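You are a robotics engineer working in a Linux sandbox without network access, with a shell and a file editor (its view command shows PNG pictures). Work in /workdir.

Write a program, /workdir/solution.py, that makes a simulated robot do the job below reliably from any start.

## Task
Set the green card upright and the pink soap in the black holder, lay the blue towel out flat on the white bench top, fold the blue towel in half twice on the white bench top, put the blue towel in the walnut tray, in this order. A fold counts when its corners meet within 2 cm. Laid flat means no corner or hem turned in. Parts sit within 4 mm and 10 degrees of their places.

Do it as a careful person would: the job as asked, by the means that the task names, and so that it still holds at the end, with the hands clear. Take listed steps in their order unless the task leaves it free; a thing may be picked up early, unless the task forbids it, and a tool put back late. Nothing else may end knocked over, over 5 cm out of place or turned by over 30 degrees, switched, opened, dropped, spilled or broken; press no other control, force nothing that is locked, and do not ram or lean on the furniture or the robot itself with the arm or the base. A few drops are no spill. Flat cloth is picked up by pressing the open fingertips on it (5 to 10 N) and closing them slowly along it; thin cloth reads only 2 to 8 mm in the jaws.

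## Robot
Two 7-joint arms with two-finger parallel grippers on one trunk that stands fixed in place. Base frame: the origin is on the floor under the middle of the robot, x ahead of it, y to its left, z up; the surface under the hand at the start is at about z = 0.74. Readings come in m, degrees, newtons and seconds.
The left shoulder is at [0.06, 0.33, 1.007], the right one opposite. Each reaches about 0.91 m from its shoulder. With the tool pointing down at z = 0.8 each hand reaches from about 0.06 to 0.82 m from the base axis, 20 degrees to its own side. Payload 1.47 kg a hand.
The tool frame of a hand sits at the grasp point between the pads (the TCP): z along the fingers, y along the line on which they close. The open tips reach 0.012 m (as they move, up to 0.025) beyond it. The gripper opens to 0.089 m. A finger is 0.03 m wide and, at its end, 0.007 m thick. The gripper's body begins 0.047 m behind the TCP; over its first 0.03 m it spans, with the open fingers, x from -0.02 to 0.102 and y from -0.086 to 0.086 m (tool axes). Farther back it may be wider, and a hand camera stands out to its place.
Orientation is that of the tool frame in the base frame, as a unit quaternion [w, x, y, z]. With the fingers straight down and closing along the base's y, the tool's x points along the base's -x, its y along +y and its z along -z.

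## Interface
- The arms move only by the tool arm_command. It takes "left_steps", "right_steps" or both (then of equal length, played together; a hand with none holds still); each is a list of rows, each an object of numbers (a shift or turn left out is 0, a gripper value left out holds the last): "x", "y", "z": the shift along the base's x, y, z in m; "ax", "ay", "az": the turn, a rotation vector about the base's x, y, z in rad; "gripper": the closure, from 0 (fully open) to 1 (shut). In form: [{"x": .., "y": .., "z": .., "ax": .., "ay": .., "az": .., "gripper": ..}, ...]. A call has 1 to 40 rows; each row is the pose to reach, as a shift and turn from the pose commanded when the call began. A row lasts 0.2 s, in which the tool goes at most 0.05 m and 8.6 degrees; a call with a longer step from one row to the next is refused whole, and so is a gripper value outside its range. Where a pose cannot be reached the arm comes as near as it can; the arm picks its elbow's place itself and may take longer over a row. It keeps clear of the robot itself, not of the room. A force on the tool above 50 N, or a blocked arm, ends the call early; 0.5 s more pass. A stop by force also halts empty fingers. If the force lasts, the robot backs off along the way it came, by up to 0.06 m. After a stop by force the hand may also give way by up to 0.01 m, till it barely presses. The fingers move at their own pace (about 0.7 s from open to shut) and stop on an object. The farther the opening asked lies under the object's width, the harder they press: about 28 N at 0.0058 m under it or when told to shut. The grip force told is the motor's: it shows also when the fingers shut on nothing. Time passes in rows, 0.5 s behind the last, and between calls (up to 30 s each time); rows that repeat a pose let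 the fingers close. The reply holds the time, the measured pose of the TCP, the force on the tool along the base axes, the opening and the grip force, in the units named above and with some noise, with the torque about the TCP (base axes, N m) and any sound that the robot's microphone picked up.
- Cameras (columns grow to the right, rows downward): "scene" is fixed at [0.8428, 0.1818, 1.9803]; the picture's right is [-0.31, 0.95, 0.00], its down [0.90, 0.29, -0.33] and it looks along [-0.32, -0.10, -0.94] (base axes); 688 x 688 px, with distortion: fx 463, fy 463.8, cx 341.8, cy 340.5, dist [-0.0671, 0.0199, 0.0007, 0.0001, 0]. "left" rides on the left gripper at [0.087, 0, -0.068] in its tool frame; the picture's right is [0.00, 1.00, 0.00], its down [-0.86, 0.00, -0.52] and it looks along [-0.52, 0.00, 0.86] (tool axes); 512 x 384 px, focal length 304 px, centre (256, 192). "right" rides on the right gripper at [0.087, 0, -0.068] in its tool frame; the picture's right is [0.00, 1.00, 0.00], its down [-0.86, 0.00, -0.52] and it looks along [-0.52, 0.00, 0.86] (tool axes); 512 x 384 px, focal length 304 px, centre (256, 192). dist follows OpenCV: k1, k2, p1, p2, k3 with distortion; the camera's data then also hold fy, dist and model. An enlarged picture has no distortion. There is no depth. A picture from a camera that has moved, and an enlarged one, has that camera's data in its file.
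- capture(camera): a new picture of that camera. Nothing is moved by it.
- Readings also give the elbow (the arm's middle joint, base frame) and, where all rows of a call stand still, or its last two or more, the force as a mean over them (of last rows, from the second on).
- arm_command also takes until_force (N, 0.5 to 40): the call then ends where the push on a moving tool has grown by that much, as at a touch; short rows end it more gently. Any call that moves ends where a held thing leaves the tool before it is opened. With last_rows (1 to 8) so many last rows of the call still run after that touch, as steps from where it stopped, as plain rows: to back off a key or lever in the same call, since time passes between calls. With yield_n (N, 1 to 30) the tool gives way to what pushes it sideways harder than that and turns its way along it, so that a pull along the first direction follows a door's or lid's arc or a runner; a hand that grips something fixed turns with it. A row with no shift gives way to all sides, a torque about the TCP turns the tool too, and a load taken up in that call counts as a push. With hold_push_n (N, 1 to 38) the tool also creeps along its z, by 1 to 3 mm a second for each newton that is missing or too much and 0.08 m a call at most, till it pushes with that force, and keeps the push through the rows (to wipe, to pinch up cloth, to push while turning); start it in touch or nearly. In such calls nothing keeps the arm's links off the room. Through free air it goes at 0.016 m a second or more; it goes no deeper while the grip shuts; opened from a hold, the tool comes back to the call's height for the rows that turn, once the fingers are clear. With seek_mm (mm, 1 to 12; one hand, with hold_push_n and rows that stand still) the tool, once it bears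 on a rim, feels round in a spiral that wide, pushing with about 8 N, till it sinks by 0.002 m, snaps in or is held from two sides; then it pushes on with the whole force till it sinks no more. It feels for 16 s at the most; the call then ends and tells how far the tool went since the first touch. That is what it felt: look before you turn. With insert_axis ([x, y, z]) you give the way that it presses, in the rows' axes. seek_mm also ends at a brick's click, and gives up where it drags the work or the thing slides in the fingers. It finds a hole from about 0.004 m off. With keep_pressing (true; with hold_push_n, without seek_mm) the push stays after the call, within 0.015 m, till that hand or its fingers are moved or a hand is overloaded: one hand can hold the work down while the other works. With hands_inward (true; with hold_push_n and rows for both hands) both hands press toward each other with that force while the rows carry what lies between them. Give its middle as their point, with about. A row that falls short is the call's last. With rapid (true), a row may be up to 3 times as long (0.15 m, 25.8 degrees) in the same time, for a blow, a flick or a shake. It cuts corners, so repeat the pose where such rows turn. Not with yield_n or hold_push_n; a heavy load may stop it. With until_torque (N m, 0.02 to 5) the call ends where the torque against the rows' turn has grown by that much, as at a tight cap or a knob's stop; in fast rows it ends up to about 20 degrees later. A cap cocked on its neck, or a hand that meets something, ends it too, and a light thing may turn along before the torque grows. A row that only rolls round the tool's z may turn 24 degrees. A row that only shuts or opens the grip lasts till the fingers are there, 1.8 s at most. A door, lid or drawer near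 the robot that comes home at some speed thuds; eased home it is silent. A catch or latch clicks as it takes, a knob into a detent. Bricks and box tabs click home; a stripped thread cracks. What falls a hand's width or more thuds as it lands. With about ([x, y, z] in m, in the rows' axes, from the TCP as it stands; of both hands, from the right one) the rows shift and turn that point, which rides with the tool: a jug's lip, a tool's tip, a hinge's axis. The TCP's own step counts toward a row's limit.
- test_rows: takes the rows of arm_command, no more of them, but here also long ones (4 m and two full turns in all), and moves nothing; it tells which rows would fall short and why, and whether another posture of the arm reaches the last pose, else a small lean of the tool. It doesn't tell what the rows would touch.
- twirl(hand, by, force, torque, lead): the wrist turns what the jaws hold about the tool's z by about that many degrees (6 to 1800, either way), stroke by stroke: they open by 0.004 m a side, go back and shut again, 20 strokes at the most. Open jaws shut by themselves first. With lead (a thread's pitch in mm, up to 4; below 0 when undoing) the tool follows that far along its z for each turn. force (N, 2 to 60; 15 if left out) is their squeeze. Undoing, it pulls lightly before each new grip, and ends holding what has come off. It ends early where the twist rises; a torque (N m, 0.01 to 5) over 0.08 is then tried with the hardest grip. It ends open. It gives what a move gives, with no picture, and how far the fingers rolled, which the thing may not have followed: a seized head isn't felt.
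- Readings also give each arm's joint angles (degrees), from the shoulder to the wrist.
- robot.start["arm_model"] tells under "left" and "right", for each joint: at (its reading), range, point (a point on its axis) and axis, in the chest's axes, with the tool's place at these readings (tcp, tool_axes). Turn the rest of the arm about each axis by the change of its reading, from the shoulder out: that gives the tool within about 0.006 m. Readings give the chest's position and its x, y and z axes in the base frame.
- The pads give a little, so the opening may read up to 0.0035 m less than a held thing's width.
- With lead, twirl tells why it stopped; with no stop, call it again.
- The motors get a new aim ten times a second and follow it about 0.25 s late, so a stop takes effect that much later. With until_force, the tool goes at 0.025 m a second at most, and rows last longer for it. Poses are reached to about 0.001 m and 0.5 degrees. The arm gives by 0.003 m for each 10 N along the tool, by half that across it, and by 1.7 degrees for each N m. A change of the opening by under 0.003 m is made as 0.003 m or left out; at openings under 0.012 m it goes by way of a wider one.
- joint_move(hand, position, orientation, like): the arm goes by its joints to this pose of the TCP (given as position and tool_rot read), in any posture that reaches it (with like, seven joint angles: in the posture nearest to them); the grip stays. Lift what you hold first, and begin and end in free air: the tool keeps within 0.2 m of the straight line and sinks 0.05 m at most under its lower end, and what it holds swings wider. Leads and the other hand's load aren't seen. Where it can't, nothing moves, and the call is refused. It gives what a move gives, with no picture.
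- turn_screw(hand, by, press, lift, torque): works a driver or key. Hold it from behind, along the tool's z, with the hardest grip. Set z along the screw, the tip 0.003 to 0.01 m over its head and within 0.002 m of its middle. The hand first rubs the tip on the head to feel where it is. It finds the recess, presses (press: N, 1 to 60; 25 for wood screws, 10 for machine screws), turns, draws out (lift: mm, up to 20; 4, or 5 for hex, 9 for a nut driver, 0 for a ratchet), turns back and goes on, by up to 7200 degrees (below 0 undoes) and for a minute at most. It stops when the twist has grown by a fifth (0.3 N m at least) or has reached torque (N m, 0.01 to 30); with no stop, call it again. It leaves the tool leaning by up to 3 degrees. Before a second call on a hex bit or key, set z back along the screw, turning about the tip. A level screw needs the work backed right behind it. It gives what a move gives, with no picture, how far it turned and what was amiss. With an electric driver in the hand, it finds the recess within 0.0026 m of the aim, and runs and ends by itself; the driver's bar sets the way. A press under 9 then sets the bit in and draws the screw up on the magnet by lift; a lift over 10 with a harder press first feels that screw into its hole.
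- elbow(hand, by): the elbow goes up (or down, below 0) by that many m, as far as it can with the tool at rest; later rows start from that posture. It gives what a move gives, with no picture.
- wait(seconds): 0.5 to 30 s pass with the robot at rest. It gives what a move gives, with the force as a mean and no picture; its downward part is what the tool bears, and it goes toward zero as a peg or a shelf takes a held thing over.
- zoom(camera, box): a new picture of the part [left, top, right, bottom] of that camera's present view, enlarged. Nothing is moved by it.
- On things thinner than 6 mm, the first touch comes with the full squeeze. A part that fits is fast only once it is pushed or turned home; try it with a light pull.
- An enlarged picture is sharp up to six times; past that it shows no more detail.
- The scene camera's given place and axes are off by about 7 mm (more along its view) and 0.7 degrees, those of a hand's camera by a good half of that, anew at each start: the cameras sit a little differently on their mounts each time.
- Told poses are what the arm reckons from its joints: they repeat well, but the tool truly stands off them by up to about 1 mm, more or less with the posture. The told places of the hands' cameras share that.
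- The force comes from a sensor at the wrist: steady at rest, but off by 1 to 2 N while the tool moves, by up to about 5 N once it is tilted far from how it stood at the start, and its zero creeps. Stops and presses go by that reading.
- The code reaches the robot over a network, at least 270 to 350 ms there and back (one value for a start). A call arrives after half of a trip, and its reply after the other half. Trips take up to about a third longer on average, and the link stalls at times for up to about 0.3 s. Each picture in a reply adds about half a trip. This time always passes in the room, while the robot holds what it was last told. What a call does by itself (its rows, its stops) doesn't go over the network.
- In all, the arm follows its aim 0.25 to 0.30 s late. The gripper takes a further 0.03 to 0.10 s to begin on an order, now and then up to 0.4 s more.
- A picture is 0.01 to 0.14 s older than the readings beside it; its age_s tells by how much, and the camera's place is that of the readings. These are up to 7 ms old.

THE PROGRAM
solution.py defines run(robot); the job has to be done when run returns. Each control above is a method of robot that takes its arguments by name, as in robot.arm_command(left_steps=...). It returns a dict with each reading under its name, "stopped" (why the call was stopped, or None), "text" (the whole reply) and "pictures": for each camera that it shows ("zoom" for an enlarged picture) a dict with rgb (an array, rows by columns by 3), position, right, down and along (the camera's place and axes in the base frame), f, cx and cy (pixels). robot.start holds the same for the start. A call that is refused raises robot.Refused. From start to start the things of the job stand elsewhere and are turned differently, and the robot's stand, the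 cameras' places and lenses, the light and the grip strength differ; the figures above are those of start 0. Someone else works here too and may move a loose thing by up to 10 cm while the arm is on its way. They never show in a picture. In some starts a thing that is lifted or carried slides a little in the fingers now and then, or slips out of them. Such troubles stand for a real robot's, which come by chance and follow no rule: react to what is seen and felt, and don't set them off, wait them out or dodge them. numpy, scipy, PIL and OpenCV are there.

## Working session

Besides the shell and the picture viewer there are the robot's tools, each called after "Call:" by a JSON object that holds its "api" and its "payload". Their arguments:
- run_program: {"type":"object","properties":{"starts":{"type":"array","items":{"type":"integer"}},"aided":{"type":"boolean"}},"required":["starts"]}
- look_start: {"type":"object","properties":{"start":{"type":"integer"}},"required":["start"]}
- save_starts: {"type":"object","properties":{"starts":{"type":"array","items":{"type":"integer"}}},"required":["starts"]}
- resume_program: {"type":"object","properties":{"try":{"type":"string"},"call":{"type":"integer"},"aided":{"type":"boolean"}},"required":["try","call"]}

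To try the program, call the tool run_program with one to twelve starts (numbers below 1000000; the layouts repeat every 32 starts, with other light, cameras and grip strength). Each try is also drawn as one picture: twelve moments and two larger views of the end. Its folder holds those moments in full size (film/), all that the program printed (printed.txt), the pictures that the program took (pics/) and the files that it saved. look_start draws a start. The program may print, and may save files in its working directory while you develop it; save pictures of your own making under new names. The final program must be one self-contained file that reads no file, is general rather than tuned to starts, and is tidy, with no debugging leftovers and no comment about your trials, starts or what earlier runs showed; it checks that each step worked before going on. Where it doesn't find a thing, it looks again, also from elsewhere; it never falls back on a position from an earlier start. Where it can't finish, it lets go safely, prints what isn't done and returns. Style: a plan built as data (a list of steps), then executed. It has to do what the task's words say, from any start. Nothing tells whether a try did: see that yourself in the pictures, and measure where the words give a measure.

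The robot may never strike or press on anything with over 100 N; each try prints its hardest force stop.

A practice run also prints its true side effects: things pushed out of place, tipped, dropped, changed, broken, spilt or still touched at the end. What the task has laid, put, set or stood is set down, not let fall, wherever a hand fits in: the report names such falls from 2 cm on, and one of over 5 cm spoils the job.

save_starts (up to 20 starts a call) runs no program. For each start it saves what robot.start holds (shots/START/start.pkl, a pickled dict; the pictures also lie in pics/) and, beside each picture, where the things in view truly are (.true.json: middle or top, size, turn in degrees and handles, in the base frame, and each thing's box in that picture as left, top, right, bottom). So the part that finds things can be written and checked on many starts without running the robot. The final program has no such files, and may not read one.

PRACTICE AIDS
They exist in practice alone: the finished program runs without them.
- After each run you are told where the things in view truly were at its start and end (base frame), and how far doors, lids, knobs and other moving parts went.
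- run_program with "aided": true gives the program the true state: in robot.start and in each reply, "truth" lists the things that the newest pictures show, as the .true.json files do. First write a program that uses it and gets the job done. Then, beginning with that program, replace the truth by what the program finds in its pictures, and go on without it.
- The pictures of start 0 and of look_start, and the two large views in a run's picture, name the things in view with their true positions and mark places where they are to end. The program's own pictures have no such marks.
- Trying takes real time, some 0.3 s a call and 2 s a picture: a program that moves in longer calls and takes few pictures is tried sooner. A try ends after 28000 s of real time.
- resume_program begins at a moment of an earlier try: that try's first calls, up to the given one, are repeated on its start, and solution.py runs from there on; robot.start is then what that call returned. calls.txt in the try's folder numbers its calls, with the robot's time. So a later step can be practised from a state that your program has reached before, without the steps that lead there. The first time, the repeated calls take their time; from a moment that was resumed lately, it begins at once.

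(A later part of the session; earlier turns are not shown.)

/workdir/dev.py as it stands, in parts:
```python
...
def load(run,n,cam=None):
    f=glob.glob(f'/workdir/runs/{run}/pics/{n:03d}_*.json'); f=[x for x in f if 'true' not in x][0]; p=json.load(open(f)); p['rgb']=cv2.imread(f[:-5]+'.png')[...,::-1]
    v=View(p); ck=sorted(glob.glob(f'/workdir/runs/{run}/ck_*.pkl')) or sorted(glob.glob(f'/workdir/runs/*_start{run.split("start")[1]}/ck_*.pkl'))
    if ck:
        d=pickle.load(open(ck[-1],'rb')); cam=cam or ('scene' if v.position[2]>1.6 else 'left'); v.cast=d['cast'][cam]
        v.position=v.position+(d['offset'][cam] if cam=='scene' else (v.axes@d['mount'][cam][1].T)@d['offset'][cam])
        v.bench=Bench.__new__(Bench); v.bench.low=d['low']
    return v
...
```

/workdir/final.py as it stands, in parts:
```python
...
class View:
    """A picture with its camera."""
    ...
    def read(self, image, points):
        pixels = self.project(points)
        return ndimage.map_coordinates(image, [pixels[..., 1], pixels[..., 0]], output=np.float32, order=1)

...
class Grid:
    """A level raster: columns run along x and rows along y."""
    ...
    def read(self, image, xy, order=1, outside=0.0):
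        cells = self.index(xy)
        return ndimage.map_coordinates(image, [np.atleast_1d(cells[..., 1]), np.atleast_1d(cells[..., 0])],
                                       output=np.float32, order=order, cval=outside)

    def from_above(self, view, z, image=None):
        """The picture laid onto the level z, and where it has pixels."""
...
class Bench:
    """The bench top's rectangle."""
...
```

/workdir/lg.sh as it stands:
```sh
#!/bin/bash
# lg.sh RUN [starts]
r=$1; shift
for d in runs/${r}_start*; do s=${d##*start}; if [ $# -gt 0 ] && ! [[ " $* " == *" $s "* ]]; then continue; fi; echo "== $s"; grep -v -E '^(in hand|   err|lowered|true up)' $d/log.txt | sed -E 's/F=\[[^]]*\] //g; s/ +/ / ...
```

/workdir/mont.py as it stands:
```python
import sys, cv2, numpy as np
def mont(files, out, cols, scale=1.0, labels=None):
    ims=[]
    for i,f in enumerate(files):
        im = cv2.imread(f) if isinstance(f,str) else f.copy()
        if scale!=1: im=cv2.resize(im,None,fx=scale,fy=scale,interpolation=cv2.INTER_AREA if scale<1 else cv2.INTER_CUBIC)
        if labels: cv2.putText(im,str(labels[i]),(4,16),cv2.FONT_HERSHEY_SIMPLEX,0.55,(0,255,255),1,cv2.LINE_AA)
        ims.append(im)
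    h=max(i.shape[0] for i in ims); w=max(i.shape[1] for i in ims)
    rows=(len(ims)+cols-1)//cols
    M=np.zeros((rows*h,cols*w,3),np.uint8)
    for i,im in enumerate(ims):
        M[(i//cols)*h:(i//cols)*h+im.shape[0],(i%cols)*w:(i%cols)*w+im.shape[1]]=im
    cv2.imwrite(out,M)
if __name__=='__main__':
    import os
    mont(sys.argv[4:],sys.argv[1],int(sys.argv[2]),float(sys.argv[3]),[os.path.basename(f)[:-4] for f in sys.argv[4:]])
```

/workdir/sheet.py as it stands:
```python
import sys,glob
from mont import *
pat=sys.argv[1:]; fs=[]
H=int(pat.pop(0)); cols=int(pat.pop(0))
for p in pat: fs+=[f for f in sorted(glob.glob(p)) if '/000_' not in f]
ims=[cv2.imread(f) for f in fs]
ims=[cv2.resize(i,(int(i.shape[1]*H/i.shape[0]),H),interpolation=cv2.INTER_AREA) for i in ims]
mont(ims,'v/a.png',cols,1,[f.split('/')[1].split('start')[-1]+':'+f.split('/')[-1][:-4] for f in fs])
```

```bash
cd /workdir && cat src/c_view.py src/d_shape.py
```

```text
# ---------------------------------------------------------------- pictures

class View:
    """A picture with its camera."""

    def __init__(self, picture):
        self.rgb = np.ascontiguousarray(picture["rgb"])
        self.position = np.array(picture["position"], float)
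        told = np.column_stack([picture["right"], picture["down"], picture["along"]])
        self.axes = Rotation.from_matrix(told).as_matrix()
        self.focal = np.array([picture["f"], picture.get("fy", picture["f"])], float)
        self.centre = np.array([picture["cx"], picture["cy"]], float) - 0.5
        self.dist = np.array(picture["dist"], float) if "dist" in picture else None
        self.size = np.array(self.rgb.shape[1::-1])
        self.clear = np.ones(self.rgb.shape[:2], np.uint8)
        self.cast = np.ones(3)

    def hide(self, points):
        """Marks the part of the picture that a convex solid covers."""
        hull = cv2.convexHull(np.round(np.clip(self.project(points), -1e4, 1e4)).astype(np.int32))
        cv2.fillConvexPoly(self.clear, hull, 0)

    @cached_property
    def colour(self):
        """The picture smoothed and freed of its colour cast."""
        return (cv2.GaussianBlur(self.rgb.astype(np.float32), (0, 0), 0.8) + 4.0) / self.cast.astype(np.float32)

    @cached_property
    def red(self):
        return np.log(self.colour[..., 0] / self.colour[..., 1])

    @cached_property
    def blue(self):
        return np.log(self.colour[..., 2] / self.colour[..., 1])

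    @cached_property
    def shade(self):
        """Brightness as a share of the brightness round about."""
        bright = self.colour.max(-1)
        step = max(1, round(0.006 * self.focal[0] * abs(self.axes[2, 2]) / (self.position[2] - TOP)))
        coarse = cv2.resize(bright, tuple((self.size // step).tolist()), interpolation=cv2.INTER_AREA)
        around = ndimage.gaussian_filter(ndimage.grey_closing(coarse, 25, mode="nearest"), 3, mode="nearest")
        return bright / cv2.resize(around, tuple(self.size.tolist()))

    def read(self, image, points):
        pixels = self.project(points)
        return ndimage.map_coordinates(image, [pixels[..., 1], pixels[..., 0]], output=np.float32, order=1)

    def project(self, points):
        local = (np.asarray(points, float) - self.position) @ self.axes
        flat = local[..., :2] / np.maximum(local[..., 2:], 1e-4)
        if self.dist is not None:
            k1, k2, p1, p2, k3 = self.dist
            x, y = flat[..., 0], flat[..., 1]
            r2 = np.minimum(x * x + y * y, 1.5)
            radial = 1 + r2 * (k1 + r2 * (k2 + r2 * k3))
            flat = np.stack([x * radial + 2 * p1 * x * y + p2 * (r2 + 2 * x * x),
                             y * radial + p1 * (r2 + 2 * y * y) + 2 * p2 * x * y], -1)
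        return flat * self.focal + self.centre

    def rays(self, pixels):
        flat = (np.asarray(pixels, float) - self.centre) / self.focal
        if self.dist is not None:
            flat = cv2.undistortPoints(flat.reshape(-1, 1, 2), np.eye(3), self.dist).reshape(flat.shape)
        return np.concatenate([flat, np.ones_like(flat[..., :1])], -1) @ self.axes.T

    def onto(self, pixels, z):
        """Where the rays of these pixels meet the level z."""
        rays = self.rays(pixels)
        return self.position + rays * ((z - self.position[2]) / rays[..., 2:])

    def inside(self, pixels, margin=0):
        return np.all((pixels >= margin) & (pixels <= self.size - 1 - margin), -1)


class Grid:
    """A level raster: columns run along x and rows along y."""

    def __init__(self, low, high, cell):
        self.low, self.cell = np.array(low, float), cell
        self.shape = tuple(np.ceil((np.array(high) - self.low) / cell).astype(int)[::-1])

    def place(self, cells):
        return self.low + np.asarray(cells, float) * self.cell

    def index(self, xy):
        return (np.asarray(xy, float)[..., :2] - self.low) / self.cell

    def places(self, mask):
        return self.place(np.argwhere(mask)[:, ::-1])

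    def read(self, image, xy, order=1, outside=0.0):
        cells = self.index(xy)
        return ndimage.map_coordinates(image, [np.atleast_1d(cells[..., 1]), np.atleast_1d(cells[..., 0])],
                                       output=np.float32, order=order, cval=outside)

    def from_above(self, view, z, image=None):
        """The picture laid onto the level z, and where it has pixels."""
        rows, columns = np.mgrid[:self.shape[0], :self.shape[1]]
        points = np.dstack([self.place(np.dstack([columns, rows])), np.full(self.shape, z)])
        pixels = view.project(points).astype(np.float32)
        laid = cv2.remap(view.rgb if image is None else image, pixels[..., 0], pixels[..., 1], cv2.INTER_LINEAR)
        return laid, view.inside(pixels)


class Bench:
    """The bench top's rectangle."""

    SIZE = np.array([0.69, 1.39])

    def __init__(self, view):
        grid = Grid((-0.1, -1.5), (1.4, 1.5), 0.005)
        laid, seen = grid.from_above(view, TOP)
        light = laid.mean(-1) / np.percentile(laid[seen], 85)
        seen = ndimage.binary_erosion(seen, iterations=5)
        depth, length = np.round(self.SIZE / grid.cell).astype(int)
        rises = [np.clip(4 * ndimage.gaussian_filter(light, 1.6, order=order), -0.2, 0.2) * seen
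                 for order in ((0, 1), (1, 0))]
        sides, ends = np.cumsum(rises[0], 0), np.cumsum(rises[1], 1)
        sides, ends = sides[length:] - sides[:-length], ends[:, depth:] - ends[:, :-depth]
        score = sides[:, :-depth] - 0.3 * sides[:, depth:] + ends[:-length] - ends[length:]
        self.low = grid.place(np.unravel_index(np.argmax(score), score.shape)[::-1])

    @property
    def high(self):
        return self.low + self.SIZE

    def margin(self, points):
        """How far inside the edge these points lie."""
        xy = np.asarray(points)[..., :2]
        return np.minimum(xy - self.low, self.high - xy).min(-1)


class Eyes:
    """The three cameras, with what has been learnt of their colour casts and mounts."""

    FINGERTIPS = np.array([[0.0124, -0.0506, 0.012], [0.0124, 0.0506, 0.012]])

    def __init__(self, rig, pictures):
        self.rig = rig
        self.whole = {camera: View(picture) for camera, picture in pictures.items()}
        self.mount = {h: rig.tool(h).inverse() @ Frame(self.whole[h].position, self.whole[h].axes) for h in HANDS}
        self.cast = {camera: np.ones(3) for camera in pictures}
        self.offset = {camera: np.zeros(3) for camera in pictures}

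    def correct(self, camera, view):
        view.cast = self.cast[camera]
        if camera == "scene":
            view.position = view.position + self.offset[camera]
            for solid in self.rig.solids("left") + self.rig.solids("right"):
                view.hide(solid)
            return view
        tool, opening = self.rig.tool(camera), self.rig.opening(camera)
        view.position = view.position + tool.axes @ self.offset[camera]
        for side in (-1, 1):
            inner, tip = side * (opening / 2 - 0.001), tip_reach(opening) + 0.001
            end = box_corners([(-0.017, inner, -0.035), (0.017, inner + side * 0.011, tip)])
            knuckle = box_corners([(-0.02, inner, -0.045), (0.02, inner + side * 0.035, -0.028)])
            view.hide(tool.outward(np.vstack([end, knuckle])))
        return view

    def look(self, camera, points=None):
        """A new picture, enlarged to the part that holds these points."""
        if points is None:
            return self.correct(camera, View(self.rig.call("capture", camera=camera)["pictures"][camera]))
        whole = copy(self.whole[camera])
        if camera in HANDS:
            frame = self.rig.tool(camera) @ self.mount[camera]
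            whole.position, whole.axes = frame.origin, frame.axes
        pixels = np.clip(whole.project(points), 0, whole.size)
        size = whole.size * np.clip(np.max(np.ptp(pixels, axis=0) / whole.size), 1 / 6, 1.0)
        low = np.clip((pixels.min(0) + pixels.max(0) - size) / 2, 0, whole.size - size)
        reply = self.rig.call("zoom", camera=camera, box=np.round(np.r_[low, low + size]).astype(int).tolist())
        return self.correct(camera, View(reply["pictures"]["zoom"]))

    def balance(self, camera, view, points):
        """Takes the colour seen at these points for white."""
        pixels = np.round(view.project(points)).astype(int)
        columns, rows = pixels[view.inside(pixels)].T
        white = np.median(view.rgb[rows, columns], axis=0) + 4.0
        self.cast[camera] = white / white[1]

    def gauge(self, hand, view):
        """Finds the camera's true place on the hand from the open fingertips, seen against the bare bench."""
        tool, rays = self.rig.tool(hand), []
        for tip in self.FINGERTIPS:
            low = np.round(view.project(tool.outward(tip))).astype(int) - [45, 35]
            part = view.rgb[low[1]:low[1] + 70, low[0]:low[0] + 90].max(-1).astype(np.float32)
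            part = cv2.resize(part, None, fx=4, fy=4, interpolation=cv2.INTER_LINEAR)
            labels = ndimage.label(part < (np.percentile(part, 2) + np.median(part)) / 2)[0]
            dark = labels == np.argmax(np.bincount(labels[-1, 60:-60], minlength=2)[1:]) + 1
            top = np.argmax(dark.sum(1) > 24)
            if not 8 < top < 260 or not 40 < dark[top + 7].sum() < 120:
                return False
            pixel = np.array([np.argwhere(dark[top + 2:top + 8])[:, 1].mean() + 0.5, top]) / 4 - 0.5 + low
            rays.append(unit(view.rays(pixel) @ tool.axes))
        normals = np.array([np.eye(3) - np.outer(ray, ray) for ray in rays])
        gaps = np.einsum("nij,nj->ni", normals, self.FINGERTIPS - tool.inward(view.position))
        offset = np.linalg.solve(normals.sum(0), gaps.sum(0))
        if np.linalg.norm(offset) > 0.025 or np.abs(normals @ offset - gaps).max() > 0.0015:
            return False
        self.offset[hand] = self.offset[hand] + offset
        return True


# ---------------------------------------------------------------- rigid things

def pinkness(view):
    hue = np.clip(np.minimum(view.red / 0.3, (view.blue + 0.07) / 0.12), 0.0, 1.0) * (view.red < 0.7)
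    return hue * np.clip(view.shade / 0.45, 0.0, 1.0) ** 2


def greenness(view):
    return np.clip(np.minimum(0.05 - view.red, -view.blue) / 0.28, 0.0, 1.0)


def blueness(view):
    return np.clip(np.minimum((view.blue - view.red) / 0.66, view.blue / 0.25), 0.0, 1.0)


def darkness(view):
    return np.clip(1.3 * (1.0 - view.shade), 0.0, None)


def brownness(view):
    return np.clip((view.red - view.blue) / 0.28, 0.0, 1.0)


def ray_hits(eye, points, box):
    spans = (box[:, None] - eye) / (points - eye + 1e-12)
    return spans.min(0).max(1) < spans.max(0).min(1)


class Shape:
    """A rigid thing as a set of boxes, with the colour that sets it off."""

    LEVEL = (0.05, 0.05, 1e-5, 1e-5, 1e-5, 1.0)
    REACHES = (0.016, 0.012, 0.008, 0.004, 0.003, 0.002, 0.002)

    def __init__(self, name, boxes, colour, rounding=0.0, period=180, enough=0.5):
        self.name, self.colour = name, colour
        self.rounding, self.period, self.enough = rounding, period, enough
        self.boxes = np.array(boxes, float)
        self.bounds = np.array([self.boxes[:, 0].min(0), self.boxes[:, 1].max(0)])
        self.size = self.bounds[1] - self.bounds[0]
        self.edges = [self.box_edges(box + [[rounding], [-rounding]]) for box in self.boxes]

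    def corners(self, frame, margin=0.0):
        return frame.outward(box_corners(self.bounds + [[-margin, -margin, 0.0], [margin, margin, 0.0]]))

    def points(self, frame):
        return frame.outward(np.vstack([edges[0] for edges in self.edges]))

    def box_edges(self, box):
        """Points along a box's edges, each with the normals of the two faces that meet there."""
        rows = []
        for axis, i, j in product(range(3), (0, 1), (0, 1)):
            first, second = (axis + 1) % 3, (axis + 2) % 3
            count = max(3, int(40 * (box[1, axis] - box[0, axis]) / self.size.max()))
            for along in np.linspace(box[0, axis], box[1, axis], count + 2)[1:-1]:
                row = np.zeros((3, 3))
                row[0, [axis, first, second]] = along, box[i, first], box[j, second]
                row[1, first], row[2, second] = 2 * i - 1, 2 * j - 1
                rows.append(row)
        return np.array(rows).transpose(1, 0, 2)

    def outline(self, view, frame):
        """Points of the outline as the camera sees it, and their outward normals, in the thing's own axes."""
        eye = frame.inward(view.position)
        found = []
        for index, (points, first, second) in enumerate(self.edges):
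            a, b = np.sum((points - eye) * first, 1), np.sum((points - eye) * second, 1)
            normals = first * np.abs(b)[:, None] + second * np.abs(a)[:, None]
            normals /= np.linalg.norm(normals, axis=1, keepdims=True) + 1e-12
            points = points + self.rounding * normals
            keep = a * b < 0
            for other in np.delete(self.boxes, index, 0):
                keep &= ~ray_hits(eye, points + 0.0005 * normals, other)
            found.append(np.hstack([points, normals])[keep])
        return np.hsplit(np.vstack(found), 2)

    def fit(self, view, frame, image, freedom=LEVEL):
        """Draws the outline onto the picture's edges. Returns the frame and the share of the outline that lies on them."""
        pixel = np.linalg.norm(frame.origin - view.position) / view.focal[0]
        moved, share = np.zeros(6), 0.0
        for reach in self.REACHES:
            points, normals = self.outline(view, frame)
            count = max(4, int(2 * reach / pixel))
            offsets = np.arange(-count - 2, count + 3) * pixel / 2
            lines = frame.outward(points[:, None] + offsets[:, None] * normals[:, None])
            profile, seen = view.read(image, lines), view.read(view.clear, lines) > 0.99
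            fall = (profile[:, :-4] - profile[:, 4:]) * (seen[:, :-4] & seen[:, 4:])
            offsets, rows = offsets[2:-2], np.arange(len(points))
            best = offsets[np.argmax(fall * (1 - 0.4 * np.abs(offsets) / offsets[-1]), 1)]
            peak = np.maximum(fall, 0) ** 2 * (np.abs(offsets - best[:, None]) < 1.6 * pixel) + 1e-12
            gaps = peak @ offsets / peak.sum(1)
            strength = np.clip((fall[rows, np.searchsorted(offsets, best)] - 0.06) / 0.12, 0.0, 1.0)
            if strength.sum() < 8:
                return frame, 0.0
            slopes = np.hstack([normals, np.cross(points, normals)])
            step, stiffness = np.zeros(6), (0.001 / np.array(freedom)) ** 2
            for scale in (reach, reach / 3, max(reach / 6, pixel)):
                weights = strength / (1 + ((gaps - slopes @ step) / scale) ** 2)
                step = np.linalg.solve(slopes.T * weights @ slopes + np.diag(stiffness),
                                       slopes.T @ (weights * gaps) - stiffness * moved)
            frame, moved = frame @ Frame(step[:3], turn(step[3:])), moved + step
            on_edge = strength * (np.abs(gaps - slopes @ step) < max(0.001, 1.2 * pixel))
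            share = on_edge.sum() / max(seen[:, count + 2].sum(), 0.35 * len(points))
        return frame, share

    def likeness(self, view, frame, colour):
        """How well the picture's colours suit the thing in that place, up to 1."""
        points = frame.outward(np.random.default_rng(0).uniform(*self.bounds, (200, 3)))
        seen = view.read(view.clear, points) > 0.99
        return min(1.0, view.read(colour, points)[seen].sum() / max(seen.sum(), 60) / 0.4)

    def guesses(self, view, colour, z, bench):
        """Frames on the picture's patches that have about this thing's colour and size."""
        labels = cv2.connectedComponents(cv2.dilate(((colour > 0.5) * view.clear).astype(np.uint8), None))[1]
        for label, part in enumerate(ndimage.find_objects(labels), 1):
            pixels = np.argwhere(labels[part] == label)[:, ::-1] + [part[1].start, part[0].start]
            if len(pixels) < 30:
                continue
            places = view.onto(pixels, z + self.bounds[:, 2].mean())[:, :2]
            places = places[(bench.margin(places) > 0.008) & (view.rays(pixels)[:, 2] < 0)]
            if len(places) < 30:
                continue
            middle, sides, angle = cv2.minAreaRect(places.astype(np.float32))
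            if 0.5 < max(sides) / self.size.max() < 1.9:
                yield from (Frame.level(at_height(middle, z), angle + yaw) for yaw in (0, 90))

    def find(self, view, z, bench, last=None):
        """The thing's frame where it shows in the picture, standing on the level z, or None."""
        colour = self.colour(view)
        guesses = [Frame.level(at_height(last.origin, z), last.yaw)] if last else []
        best, best_share = None, self.enough
        for guess in guesses + list(self.guesses(view, colour, z, bench)):
            frame, share = self.fit(view, guess, colour)
            share *= self.likeness(view, frame, colour)
            if share > best_share and bench.margin(frame.origin) > 0.02:
                best, best_share = frame, share
        return best


class Hollow(Shape):
    """The floor of a hollow, as far as its rim lets it show."""

    REACHES = (0.009, 0.006, 0.003, 0.002)

    def outline(self, view, frame):
        eye, found = frame.inward(view.position), []
        for axis, side in product((0, 1), (0, 1)):
            normal = (2 * side - 1) * np.eye(3)[axis]
            line = np.linspace(*self.bounds, 24)[3:-3]
            line[:, axis] = self.bounds[side, axis]
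            line[:, 2] = self.bounds[int((eye - line[0]) @ normal > 0), 2]
            found += [np.r_[point, normal] for point in line]
        return np.hsplit(np.array(found), 2)


class Holder(Shape):
    """A dark plate with a slot between two bars, and a pale recess with a rim."""

    SLOT = np.array([0.0, 0.0322, 0.016])
    RECESS = np.array([0.0, -0.018, 0.016])
    FLOOR = Hollow("recess", [RECESS + [(-0.0286, -0.0186, 0.0), (0.0286, 0.0186, 0.006)]], None)
    REACHES = (0.008, 0.006, 0.004, 0.003, 0.002, 0.002)

    def fit(self, view, frame, image, freedom=Shape.LEVEL):
        frame, share = super().fit(view, frame, image, freedom)
        if share < self.enough or view.read(pinkness(view), frame.outward([self.RECESS]))[0] > 0.3:
            return frame, share
        closer, sharp = self.FLOOR.fit(view, frame, view.shade, freedom[:5] + (0.01,))
        return closer if sharp > np.clip(share, 0.45, 0.7) - 0.05 else frame, share

    def in_recess(self, points):
        return np.all(np.abs(points[..., :2] - self.RECESS[:2]) < [0.028, 0.018], -1)

    def pattern(self, xy):
        """1 where the holder is dark from above, 0 in the recess and around it."""
        return (np.all(np.abs(xy) < self.size[:2] / 2, -1) & ~self.in_recess(xy)).astype(np.float32)

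    def likeness(self, view, frame, colour):
        points = np.array(list(product(np.arange(-0.068, 0.07, 0.004), np.arange(-0.062, 0.064, 0.004), [self.RECESS[2]])))
        points, eye = points[view.read(view.clear, frame.outward(points)) > 0.99], frame.inward(view.position)
        if len(points) < 330:
            return 0.0
        pale = self.in_recess(points) & self.in_recess(points + (eye - points) * 0.006 / (eye[2] - self.RECESS[2]))
        dark = np.any([ray_hits(eye, points, box) for box in self.boxes], 0) & ~pale
        return min(1.0, np.corrcoef(dark, view.read(colour, frame.outward(points)))[0, 1] / 0.78) ** 3

    def guesses(self, view, colour, z, bench):
        grid = Grid(bench.low - 0.05, bench.high + 0.05, 0.003)
        laid, seen = grid.from_above(view, z + 0.018, np.where(view.clear, colour, np.float32(0.5)))
        laid = np.where(seen & (bench.margin(grid.places(seen | True)) > 0).reshape(grid.shape), laid, 0.2)
        square = np.dstack(np.meshgrid(*[np.arange(-23, 24) * grid.cell] * 2))
        peaks = []
        for yaw in range(0, 360, 10):
            template = self.pattern(square @ turn(UP * math.radians(yaw))[:2, :2])
            match = cv2.matchTemplate(laid.astype(np.float32), template, cv2.TM_CCOEFF)
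            match *= np.maximum(cv2.matchTemplate(laid.astype(np.float32), template, cv2.TM_CCOEFF_NORMED), 0)
            _, score, _, cell = cv2.minMaxLoc(match)
            peaks.append((score, yaw, cell))
        return [Frame.level(at_height(grid.place(np.add(cell, 23)), z), yaw) for _, yaw, cell in sorted(peaks)[-4:]]


HOLDER = Holder("black holder", [[(-0.052, -0.046, 0.0), (0.052, 0.046, 0.016)],
                                 [(-0.052, 0.0184, 0.0), (0.052, 0.046, 0.03)],
                                 [(-0.033, -0.041, 0.016), (0.033, 0.005, 0.022)]], darkness, period=360, enough=0.3)
CARD = Shape("green card", [[(-0.045, -0.001, 0.0), (0.045, 0.001, 0.07)]], greenness)
SLOTTED_CARD = Shape("green card", [[(-0.045, -0.001, 0.014), (0.045, 0.001, 0.07)]], greenness)
SUNK_SOAP = Shape("pink soap", [[(-0.0275, -0.0175, 0.002), (0.0275, 0.0175, 0.019)]], pinkness, rounding=0.003)
SOAP = Shape("pink soap", [[(-0.0275, -0.0175, 0.0), (0.0275, 0.0175, 0.019)]], pinkness, rounding=0.003)
TRAY = Shape("walnut tray", [[(-0.155, -0.1125, 0.0), (0.155, 0.1125, 0.024)]], brownness, enough=0.3)
```

```bash
cd /workdir && ls runs/136_start90/pics | head -40; python3 sheet.py 420 3 'runs/136_start90/pics/00[0-4]*scene.png' 'runs/136_start90/pics/00[0-9]*zoom.png' 'runs/136_start90/pics/00[1-9]*left.png'
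```

```text
000_left.json
000_left.png
000_right.json
000_right.png
000_scene.json
000_scene.png
004_scene.json
004_scene.png
006_zoom.json
006_zoom.png
007_zoom.json
007_zoom.png
010_left.json
010_left.png
014_right.json
014_right.png
016_zoom.json
016_zoom.png
017_zoom.json
017_zoom.png
018_zoom.json
018_zoom.png
019_zoom.json
019_zoom.png
021_zoom.json
021_zoom.png
022_zoom.json
022_zoom.png
023_scene.json
023_scene.png
025_zoom.json
025_zoom.png
026_zoom.json
026_zoom.png
027_zoom.json
027_zoom.png
028_zoom.json
028_zoom.png
029_scene.json
029_scene.png
```

View /workdir/v/a.png

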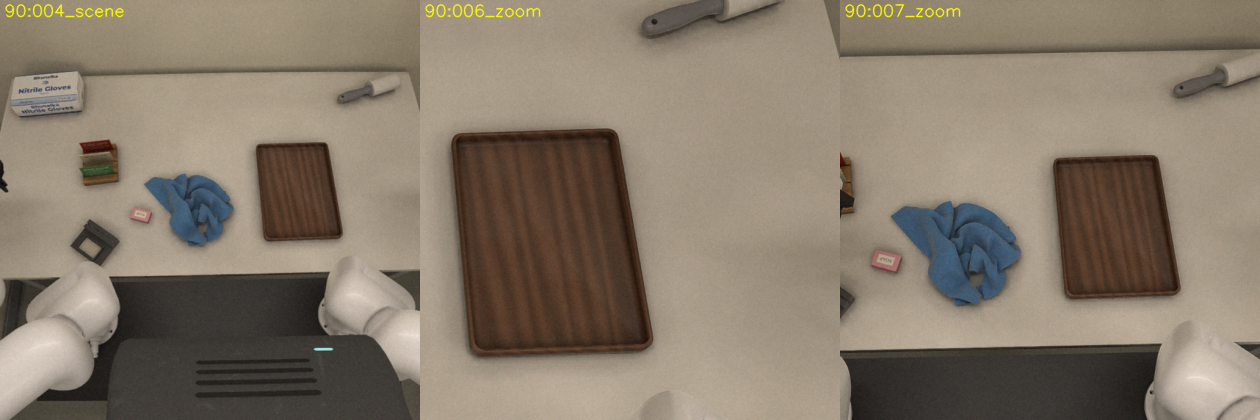

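```bash
cd /workdir && cat > t50.py <<'E'
exec(open('/workdir/dev.py').read())
import sys
def loadp(f):
    p=json.load(open(f)); p['rgb']=cv2.imread(f[:-5]+'.png')[...,::-1]; return View(p)
for f in ['runs/136_start90/pics/000_scene.json','runs/136_start90/pics/004_scene.json']:
    v=loadp(f); b=Bench(v); print(b.low, b.low+b.SIZE/2, v.position)
grid = Grid((-0.1, -1.5), (1.4, 1.5), 0.005)
laid,seen=grid.from_above(v,TOP)
cv2.imwrite('v/a.png',cv2.resize(np.ascontiguousarray(laid.transpose(1,0,2)[::-1,::-1,::-1]),None,fx=2,fy=2))
E
python3 t50.py; ls shots | wc -l; ls shots; ls runs | wc -l
```

```text
[ 0.19  -0.535] [0.535 0.16 ] [-0.0358  0.0246  1.7945]
[ 0.195 -1.095] [ 0.54 -0.4 ] [-0.0358  0.0246  1.7945]
32
0
1
10
11
12
13
14
15
16
17
18
19
2
20
21
22
23
24
25
26
27
28
29
3
30
31
4
5
6
7
8
9
222
```

View /workdir/v/a.png

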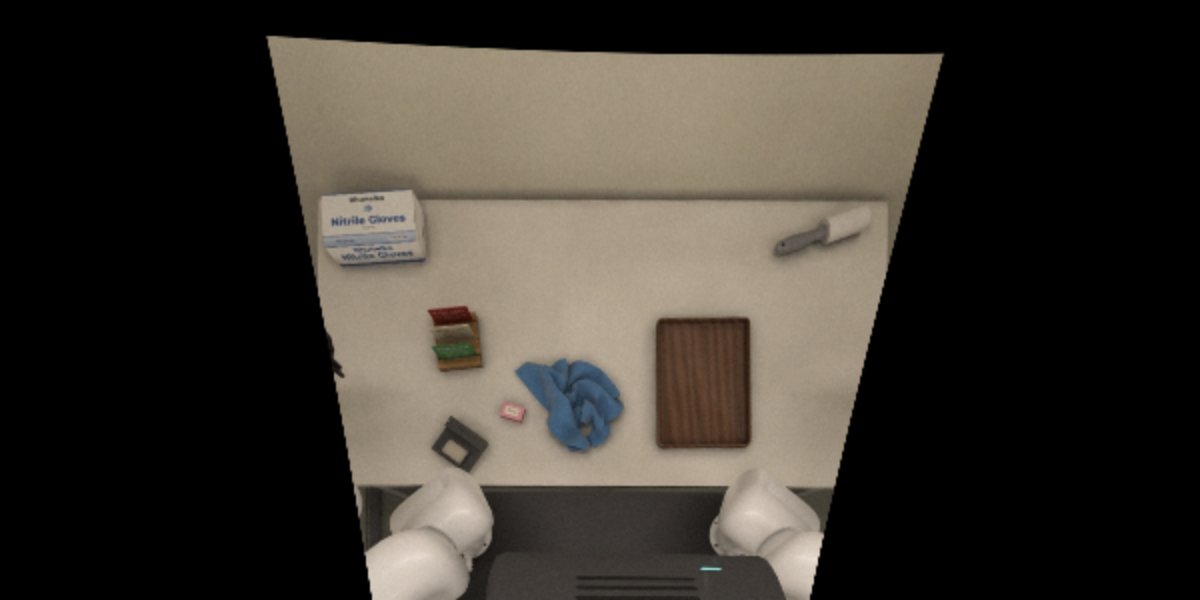

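```bash
cd /workdir && F='survey|close|pinched|again|HELD|raised|TRAIL|plain|tray gap|flat site|in hand'; for s in 73 93; do W=190 ./lg.sh 136 $s | grep -v -E "$F" | sed -E 's/np.float64//g; s/stopped in row [0-9]+ //; s/the force on the tool changed by as muc[h]?//' | head -75; done
```

```text
== 73
[0 rt0] CK 0 STEP 0 get ready
[23 rt33] CK 13 STEP 1 set the green card upright in the 
 load green card 0.1 lean [7. 3.] left
seated green card 1.0 [ 0.9673 -0.2166 -0.1104] 1.8711406635813272 0.14372196090874922
[86 rt121] CK 45 STEP 2 set the pink soap in the black hol
 load pink soap 0.9 lean [-0. 0.] left
seated pink soap 1.0 [-0.567 -0.6834 1.6186] 0.049383090158815285 0.17969695024277144
[127 rt172] CK 66 STEP 3 lay the blue towel out flat
[135 rt182] look 69 area 0.26 open 0.27 | 1.6 #0 d77 | 2.4 #2 d2
 pair 30.9 [30.9]
[156 rt233] look 78 area 0.36 open 0.44 | 0.3 #1 d1 | 3.8 #0 d0
 second 5.6 [ 7.7 5.6 469.4 147.4]
[185.7 rt316] stretched 0.471 (left hand):  l: p=[0.342 0.567 1.2 ] o=0.0108 r: p=[0.261 0.103 1.2 ] o=0.0065
 wide right {'left': ((1.7), [0.61, 0.19], 10), 'right': ((0.3), [0.51, 0.35], 0)}
[199 rt361] look 92 area 0.57 open 0.57 | 0.1 #2 d2 | 2.9 #0 d1
 second 6.5 [6.5 8.5]
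[219.5 rt432] stretched 0.234 (right hand):  l: p=[0.323 0.449 1.199] o=0.0068 r: p=[0.282 0.219 1.199] o=0.0065
[239 rt479] look 109 area 0.44 open 0.44 | 1.9 #3 d1 | 4.9 #1 d5
 flat? [-211. -19. -246. -24. -80. -134.] 0.985 2.343
[239 rt479] TRUE top-base L,R [[-208, -199], [260, -112]] z [11, 17, 3, 21] open 0.44
FAILED lay the blue towel out flat
[239 rt479] CK 109 STEP 3 lay the blue towel out flat
[239 rt483] look 110 area 0.44 open 0.44 | 1.8 #3 d1 | 4.8 #1 d5 | 5.9 #0 d3
 pair 99 []
[271 rt553] look 119 area 0.45 open 0.49 | 0.0 #0 d2 | 5.0 #1 d118
 second 5.1 [6.6 5.1]
[298.9 rt635] stretched 0.442 (right hand): the force on the tool changed by as mu l: p=[0.34 0.552 1.2 ] o=0.0025 r: p=[0.264 0.117 1.2 ] o=0.0065
 wide right {'left': ((1.9), [0.61, 0.19], 10), 'right': ((0.2), [0.53, 0.34], 0)}
[316 rt691] look 134 area 0.95 open 0.94 | 0.0 #3 d1 | 0.0 #2 d2 | 1.3 #1 d15
 second 37.0 [37. 42.6]
[327 rt704] look 138 area 1.01 open 0.99 | 0.0 #2 d2 | 0.1 #3 d2 | 1.4 #1 d15 | 4.0 #0 d4
 pair 37.9 [550.3 37.9 335.2 42.2]
[355 rt777] look 147 area 0.44 open 0.51 | 0.1 #1 d2 | 1.7 #0 d75
 second 6.9 [ 7. 6.9 17.7 15.9]
[379.0 rt848] stretched 0.481 (right hand): the force on the tool changed by as mu l: p=[0.344 0.571 1.2 ] o=0.0065 r: p=[0.26 0.097 1.2 ] o=0.0047
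 wide right {'left': ((1.7), [0.61, 0.19], 10), 'right': ((0.3), [0.51, 0.35], 0)}
[397 rt901] look 162 area 0.56 open 0.56 | 0.1 #0 d0 | 0.2 #2 d2 | 4.5 #3 d4
 second 1.3 [1.3 3. ]
[422.4 rt981] stretched 0.224 (left hand):  l: p=[0.322 0.445 1.2 ] o=0.0043 r: p=[0.282 0.224 1.2 ] o=0.0047
[439 rt1023] look 178 area 0.72 open 0.72 | 0.0 #3 d1 | 0.0 #0 d2 | 5.2 #1 d11
 flat? [-127. -16. -62. 9. -36. -66.] 0.985 1.116
 TRUE open 0.72 top 0.772
FAILED lay the blue towel out flat
[439 rt1023] CK 178 STEP 3 lay the blue towel out flat
[439 rt1027] look 179 area 0.72 open 0.72 | 0.0 #0 d2 | 0.0 #3 d1 | 5.3 #1 d12
 pair 159.9 [159.9 485.6]
[470 rt1090] look 189 area 0.48 open 0.54 | 0.2 #1 d2 | 0.2 #0 d62
 second 5.4 [ 5.4 6.9 243. 124.8]
[501.4 rt1180] stretched 0.493 (right hand): the force on the tool changed by as mu l: p=[0.345 0.578 1.2 ] o=0.0061 r: p=[0.259 0.092 1.2 ] o=0.0047
 wide right {'left': ((1.6), [0.61, 0.19], 10), 'right': ((0.3), [0.53, 0.32], 0)}
[516 rt1217] look 204 area 0.54 open 0.55 | 0.0 #2 d1 | 0.1 #0 d1 | 0.2 #3 d2
 second 1.6 [1.6 3.3]
[541.8 rt1283] stretched 0.243 (left hand):  l: p=[0.324 0.453 1.199] o=0.0061 r: p=[0.282 0.214 1.201] o=0.0047
[559 rt1322] look 219 area 0.43 open 0.44 | 0.0 #0 d2 | 1.4 #1 d2 | 3.1 #3 d1 | 4.6 #2 d49
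 flat? [-241. -52. -64. -98. -136. -160.] 0.985 1.156
[559 rt1322] TRUE top-base L,R [[341, 141], [-280, 144]] z [5, 3, 19, 5] open 0.44
FAILED lay the blue towel out flat
[559 rt1322] CK 219 STEP 3 lay the blue towel out flat
[559 rt1326] look 220 area 0.43 open 0.44 | 0.0 #0 d2 | 1.6 #1 d2 | 3.1 #3 d1 | 4.7 #2 d49
 pair 351.8 [351.8]
[590 rt1393] look 232 area 0.38 open 0.44 | 0.0 #3 d2 | 2.5 #2 d1 | 2.7 #2 d111
 second 6.4 [120.8 6.4 14.7 11.6 16.2 98.5]
[618.1 rt1478] stretched 0.358 (left hand):  l: p=[0.333 0.51 1.2 ] o=0.0047 r: p=[0.272 0.158 1.201] o=0.0061
 wide right {'left': ((3.8), [0.59, 0.2], 20), 'right': ((0.4), [0.6, 0.3], -30)}
[636 rt1524] look 248 area 0.98 open 0.97 | 0.0 #2 d2 | 0.0 #1 d3 | 0.1 #0 d2
 second 1.1 [1.1 2.6]
[653.0 rt1573] trouble the hands would meet l: p=[0.421 0.214 0.846] o=0.0065 r: p=[0.622 0.088 0.848] o=0.0061
[653.0 rt1573] trouble the hands would meet l: p=[0.421 0.214 0.846] o=0.0065 r: p=[0.622 0.088 0.848] o=0.0061
[653.0 rt1573] trouble the hands would meet l: p=[0.421 0.214 0.846] o=0.0065 r: p=[0.622 0.088 0.848] o=0.0061
[653.0 rt1573] trouble the hands would meet l: p=[0.421 0.214 0.846] o=0.0065 r: p=[0.622 0.088 0.848] o=0.0061
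[653.0 rt1573] trouble the hands would meet l: p=[0.421 0.214 0.846] o=0.0065 r: p=[0.622 0.088 0.848] o=0.0061
[653.0 rt1573] trouble the hands would meet l: p=[0.421 0.214 0.846] o=0.0065 r: p=[0.622 0.088 0.848] o=0.0061
[653.0 rt1573] trouble the hands would meet l: p=[0.421 0.214 0.846] o=0.0065 r: p=[0.622 0.088 0.848] o=0.0061
[653.0 rt1573] trouble the hands would meet l: p=[0.421 0.214 0.846] o=0.0065 r: p=[0.622 0.088 0.848] o=0.0061
== 93
[0 rt0] CK 0 STEP 0 get ready
[23 rt30] CK 13 STEP 1 set the green card upright in the 
 load green card 0.8 lean [0. 0.] right
seated green card 1.0 [ 4.1567 -0.6771 0.0871] 1.3239410425078748 0.10698283351786131
FAILED set the green card upright in the black holder
[95 rt144] CK 51 STEP 1 set the green card upright in the 
 load green card -0.1 lean [0. 0.] left
seated green card 1.0 [-0.2442 -0.552 -0.3379] 1.2824403914769427 -0.06770622398457249
[135 rt193] CK 73 STEP 2 set the pink soap in the black hol
 load pink soap 0.4 lean [ 1. -0.] left
seated pink soap 1.0 [ 0.1242 -5.5028 1.348 ] 0.045539376460613984 -0.10928790229070273
[173 rt243] CK 94 STEP 3 lay the blue towel out flat
[178 rt252] look 97 area 0.27 open 0.27 | 0.9 #2 d3 | 5.9 #2 d113
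 pair 99 []
[201 rt326] look 106 area 0.30 open 0.32 | 1.0 #1 d6 | 4.6 #0 d5
 second 20.4 [ 20.4 239.2 272.8 22.2]
[212 rt363] look 109 area 0.33 open 0.35 | 0.1 #3 d5 | 5.5 #0 d5
 second 13.1 [240.4 13.1]
[239.2 rt466] stretched 0.302 (left hand):  l: p=[ 0.336 -0.276 1.2 ] o=0.0056 r: p=[ 0.415 -0.568 1.2 ] o=0.0089
 wide left {'left': ((1.5), [0.59, -0.41], 20), 'right': ((8.5), [0.54, -0.37], 180)}
[254 rt526] look 123 area 0.59 open 0.61 | 0.0 #0 d7
 second 99 []
 TEXT 125 clock: 259.5 left_position: [0.5951, -0.3598, 1.0927] left_tool_rot: [-0.049, -0.616, 0.639, -0.458] left_ft_force: [-1.0, -0.8, -0.6] left_ft_torque: [0.04, -0.07, 0.18] left_open
[259.5 rt539] trouble an arm fell short l: p=[ 0.608 -0.376 1.078] o=0.0056 r: p=[ 0.301 -0.519 1. ] o=0.0396
 TEXT 127 clock: 263.4 left_position: [0.5879, -0.3737, 1.118] left_tool_rot: [0.108, 0.654, -0.563, 0.494] left_ft_force: [-0.5, -0.3, -1.1] left_ft_torque: [-0.03, -0.08, 0.09] left_openin
[263.4 rt550] trouble an arm fell short l: p=[ 0.601 -0.391 1.106] o=0.0056 r: p=[ 0.301 -0.519 1. ] o=0.0396
 TEXT 129 clock: 266.6 left_position: [0.5797, -0.3896, 1.14] left_tool_rot: [-0.058, -0.554, 0.614, -0.559] left_ft_force: [-0.6, -0.7, -0.8] left_ft_torque: [0.0, -0.03, 0.16] left_opening
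[266.6 rt560] trouble an arm fell short l: p=[ 0.593 -0.408 1.131] o=0.0056 r: p=[ 0.301 -0.519 1. ] o=0.0396
 TEXT 130 clock: 268.5 left_position: [0.5791, -0.3869, 1.1272] left_tool_rot: [0.077, 0.446, -0.494, 0.742] left_ft_force: [-1.5, -0.6, -0.7] left_ft_torque: [-0.01, 0.05, 0.24] left_openin
[268.5 rt565] trouble an arm fell short l: p=[ 0.594 -0.407 1.13 ] o=0.0056 r: p=[ 0.301 -0.519 1. ] o=0.0396
 TEXT 131 clock: 270.4 left_position: [0.5779, -0.386, 1.1268] left_tool_rot: [0.078, 0.443, -0.491, 0.747] left_ft_force: [-0.9, -0.8, -1.0] left_ft_torque: [-0.06, 0.0, 0.19] left_opening:
[270.4 rt572] trouble an arm fell short l: p=[ 0.593 -0.406 1.13 ] o=0.0056 r: p=[ 0.301 -0.519 1. ] o=0.0396
 TEXT 133 clock: 275.5 left_position: [0.5754, -0.3909, 1.1357] left_tool_rot: [0.019, 0.383, -0.505, 0.773] left_ft_force: [-1.5, -1.1, -0.7] left_ft_torque: [-0.08, 0.05, 0.3] left_opening
[275.5 rt589] trouble an arm fell short l: p=[ 0.59 -0.411 1.141] o=0.0052 r: p=[ 0.301 -0.52 1. ] o=0.0396
 TEXT 136 clock: 280.0 left_position: [0.5732, -0.3969, 1.1418] left_tool_rot: [0.017, 0.365, -0.482, 0.796] left_ft_force: [-1.2, -0.7, -0.8] left_ft_torque: [-0.07, 0.05, 0.22] left_openin
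[280.0 rt604] trouble an arm fell short l: p=[ 0.587 -0.416 1.149] o=0.0052 r: p=[ 0.301 -0.52 1. ] o=0.0396
 TEXT 139 clock: 284.2 left_position: [0.5722, -0.3999, 1.1459] left_tool_rot: [0.047, 0.37, -0.458, 0.807] left_ft_force: [-1.0, -0.8, -0.6] left_ft_torque: [-0.03, 0.07, 0.21] left_opening
[284.2 rt620] trouble an arm fell short l: p=[ 0.586 -0.419 1.154] o=0.0052 r: p=[ 0.301 -0.519 1. ] o=0.0396
TROUBLE no short hem of the towel could be taken
 TEXT 142 clock: 289.1 left_position: [0.5716, -0.3972, 1.1344] left_tool_rot: [0.125, 0.441, -0.444, 0.77] left_ft_force: [-1.0, -0.8, -0.6] left_ft_torque: [-0.03, 0.04, 0.2] left_opening:
 TEXT 143 clock: 290.8 left_position: [0.5707, -0.3961, 1.1351] left_tool_rot: [0.125, 0.443, -0.446, 0.767] left_ft_force: [-1.2, -1.0, -0.1] left_ft_torque: [-0.06, 0.03, 0.25] left_openin
TROUBLE an arm fell short
 TEXT 144 clock: 292.9 left_position: [0.5689, -0.3891, 1.1293] left_tool_rot: [0.14, 0.395, -0.393, 0.818] left_ft_force: [-1.5, -1.2, -0.3] left_ft_torque: [-0.12, 0.08, 0.28] left_opening
[298 rt653] look 148 area 0.21 open 0.21 | 3.6 #1 d45 | 4.0 #2 d59 | 5.5 #1 d84
 flat? [-115. -310. -91. -301. -338. -260.] 0.985 1.153
[298 rt653] TRUE top-base L,R [[-38, -39], [36, 112]] z [3, 3, 23, 17] open 0.21
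FAILED lay the blue towel out flat
[298 rt653] CK 148 STEP 3 lay the blue towel out flat
[298 rt658] look 149 area 0.21 open 0.21 | 3.6 #1 d45 | 4.0 #2 d59 | 5.7 #1 d85
 pair 99 []
[328 rt742] look 158 area 0.28 open 0.29 | 3.1 #3 d3
 second 20.4 [105.4 20.4]
[339 rt776] look 161 area 0.40 open 0.41 | 0.1 #3 d5
 second 8.1 [105.3 8.1]
[364.3 rt857] stretched 0.441 (left hand):  l: p=[ 0.316 -0.221 1.199] o=0.0059 r: p=[ 0.43 -0.647 1.199] o=0.0037
 wide left {'left': ((0.5), [0.58, -0.44], 20), 'right': ((5.6), [0.54, -0.33], 180)}
[380 rt909] look 174 area 0.56 open 0.58 | 0.1 #0 d6 | 4.0 #1 d6
 second 99 []
 TEXT 177 clock: 386.7 left_position: [0.5707, -0.3679, 1.1222] left_tool_rot: [-0.053, -0.601, 0.652, -0.459] left_ft_force: [-0.8, -0.7, -0.9] left_ft_torque: [0.04, -0.06, 0.15] left_open
[386.7 rt930] trouble an arm fell short l: p=[ 0.583 -0.384 1.108] o=0.0059 r: p=[ 0.3 -0.52 1.001] o=0.04
 TEXT 180 clock: 391.8 left_position: [0.5662, -0.3827, 1.1433] left_tool_rot: [0.113, 0.641, -0.573, 0.498] left_ft_force: [-0.7, -0.4, -0.7] left_ft_torque: [0.03, -0.06, 0.12] left_openin
[391.8 rt948] trouble an arm fell short l: p=[ 0.579 -0.401 1.131] o=0.0059 r: p=[ 0.3 -0.52 1.001] o=0.04
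 TEXT 182 clock: 394.9 left_position: [0.5624, -0.3955, 1.16] left_tool_rot: [-0.07, -0.555, 0.614, -0.557] left_ft_force: [-0.7, -0.3, -0.7] left_ft_torque: [0.0, -0.04, 0.14] left_opening:
[394.9 rt960] trouble an arm fell short l: p=[ 0.576 -0.415 1.151] o=0.0059 r: p=[ 0.3 -0.52 1.001] o=0.04
 TEXT 184 clock: 398.5 left_position: [0.5578, -0.4043, 1.1723] left_tool_rot: [0.005, -0.443, 0.661, -0.606] left_ft_force: [-1.2, -0.8, 0.0] left_ft_torque: [0.1, 0.03, 0.25] left_opening:
[398.5 rt972] trouble an arm fell short l: p=[ 0.571 -0.424 1.166] o=0.0059 r: p=[ 0.3 -0.52 1.001] o=0.04
 TEXT 185 clock: 400.2 left_position: [0.5573, -0.4022, 1.163] left_tool_rot: [-0.006, 0.376, -0.56, 0.738] left_ft_force: [-1.2, -0.6, -0.8] left_ft_torque: [-0.01, 0.02, 0.21] left_opening
[400.2 rt977] trouble an arm fell short l: p=[ 0.571 -0.423 1.165] o=0.0056 r: p=[ 0.3 -0.52 1.001] o=0.04
 TEXT 187 clock: 402.8 left_position: [0.5561, -0.4087, 1.1783] left_tool_rot: [-0.006, 0.427, -0.636, 0.643] left_ft_force: [-0.8, -0.8, -0.4] left_ft_torque: [0.04, 0.0, 0.19] left_opening
[402.8 rt984] trouble an arm fell short l: p=[ 0.57 -0.429 1.174] o=0.0056 r: p=[ 0.3 -0.52 1.001] o=0.04
 TEXT 188 clock: 404.4 left_position: [0.5546, -0.4071, 1.1735] left_tool_rot: [-0.002, 0.388, -0.581, 0.715] left_ft_force: [-1.0, -0.3, -0.9] left_ft_torque: [-0.02, -0.01, 0.16] left_open
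[404.4 rt988] trouble an arm fell short l: p=[ 0.569 -0.428 1.174] o=0.0056 r: p=[ 0.3 -0.52 1.001] o=0.04
 TEXT 189 clock: 405.5 left_position: [0.5543, -0.4075, 1.1722] left_tool_rot: [-0.003, 0.385, -0.577, 0.72] left_ft_force: [-1.2, -1.3, -0.7] left_ft_torque: [-0.01, 0.02, 0.27] left_openin
[405.5 rt991] trouble an arm fell short l: p=[ 0.568 -0.428 1.173] o=0.0056 r: p=[ 0.3 -0.52 1.001] o=0.04
```

```bash
cd /workdir && cat > lg2.sh <<'E'
#!/bin/bash
F='survey|close|pinched|again|HELD|raised|TRAIL|plain|tray gap|flat site|in hand|TEXT|load |seated'
W=${W:-175} ./lg.sh "$@" | grep -v -E "$F" | sed -E 's/np.float64//g; s/stopped in row [0-9]+ //; s/\((left|right) hand\): the force on the tool changed by as mu[ch]* *//; s/ rt[0-9]+//; s/ l: p=.*//' | uniq
E
chmod +x lg2.sh; for s in 66 90 73 72 93 83 91 95 70 71 76 78; do echo "== $s"; grep -E 'STEP|stretched|FAILED|END|STOPPED' runs/136_start$s/log.txt | sed -E 's/ rt[0-9]+\]/]/; s/CK [0-9]+ STEP ([0-9]).*/S\1/; s/^\[[0-9.]+\] stretched ([0-9.]+).*/\1/; s/FAILED.*/X/' | tr '\n' ' '; echo; done
```

```text
== 66
[0] S0 [23] S1 [88] S2 [128] S3 0.454 0.240 X [243] S3 0.400 0.230 X [339] S3 0.404 0.204 X [439] S3 0.500 0.237 X [538] S3 0.263 [586] S4 [624] S5 X [725] S3 0.222 X [796] S3 0.295 0.460 0.234 X [966] S3 0.478 0.226 X [1076] S3 0.407 0.240 X [1164] S3 0.262 [1209] S4 [1241] S5 [1343] S6 STOPPED 
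== 90
[0] S0 [25] S1 X [105] S1 X [191] S1 X [276] S1 X [365] S1 X [452] S1 X [540] S1 X [628] S1 X [716] S1 X [805] S1 X [899] END ['set the green card upright in the black holder', 'set the pink soap in the black holder', 'lay the blue towel out flat', 'fold the blue towel in half', 'fold the blue towel in half again', 'put the blue towel in the walnut tray'] 
== 73
[0] S0 [23] S1 [86] S2 [127] S3 0.471 0.234 X [239] S3 0.442 0.481 0.224 X [439] S3 0.493 0.243 X [559] S3 0.358 X [664] S3 0.416 X [738] S3 0.417 X [812] S3 0.418 X [882] S3 0.416 X [947] S3 0.419 X [1021] S3 0.415 X [1096] S3 0.419 X [1173] S3 0.419 X [1247] S3 0.418 X [1323] S3 STOPPED 
== 72
[0] S0 [22] S1 [86] S2 [124] S3 0.491 0.245 [243] S4 [275] S5 X [380] S3 0.264 X [456] S3 0.387 0.238 X [570] S3 0.255 X [648] S3 0.341 X [730] S3 0.254 [777] S4 [819] S5 X [851] S3 STOPPED 
== 93
[0] S0 [23] S1 X [95] S1 [135] S2 [173] S3 0.302 X [298] S3 0.441 X [414] S3 0.424 0.405 0.211 0.217 X [589] S3 0.264 X [636] S3 0.263 X [680] S3 0.262 X [726] S3 0.264 [774] S4 [812] S5 X [907] S3 0.474 X [1031] S3 0.453 0.238 X [1137] S3 0.499 0.233 X [1259] S3 0.499 0.238 X [1387] S3 STOPPED 
== 83
[0] S0 [22] S1 [83] S2 [145] S3 0.270 X [191] S3 0.265 [233] S4 [274] S5 X [370] S3 0.321 0.207 X [486] S3 0.261 X [526] S3 0.341 0.236 X [618] S3 0.410 0.499 0.222 X [789] S3 0.238 X [858] S3 0.253 X [931] S3 0.332 X [998] S3 0.263 [1041] S4 [1075] S5 [1167] S6 [1204] END [] 
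== 91
[0] S0 [24] S1 X [72] S1 X [126] S1 [160] S2 [223] S3 0.203 X [277] S3 0.266 X [320] S3 0.264 [369] S4 [410] S5 X [445] S3 0.384 0.479 0.222 X [660] S3 0.499 0.265 [771] S4 [811] S5 X [858] S3 STOPPED 
== 95
[0] S0 [29] S1 [96] S2 [141] S3 0.500 0.229 X [257] S3 0.260 [299] S4 [332] S5 X [372] S3 0.473 0.227 X [486] S3 0.495 0.202 X [592] S3 0.244 X [636] S3 0.253 [679] S4 [715] S5 [783] S6 [815] END [] 
== 70
[0] S0 [28] S1 [87] S2 [129] S3 0.492 0.263 X [238] S3 0.263 [281] S4 [320] S5 X [346] S5 [442] S6 [483] END [] 
== 71
[0] S0 [21] S1 [93] S2 [138] S3 0.251 X [186] S3 0.265 X [229] S3 0.264 X [278] S3 0.263 X [325] S3 0.265 [371] S4 [404] S5 X [429] S5 [520] S6 [574] END [] 
== 76
[0] S0 [24] S1 [97] S2 [142] S3 0.245 X [246] S3 0.267 [290] S4 [330] S5 [433] S6 [462] END [] 
== 78
[0] S0 [23] S1 [88] S2 [125] S3 0.485 0.266 [259] S4 [299] S5 X [420] S3 0.209 X [529] S3 0.414 0.231 X [641] S3 0.263 [686] S4 [730] S5 [829] S6 [869] END [] 
```

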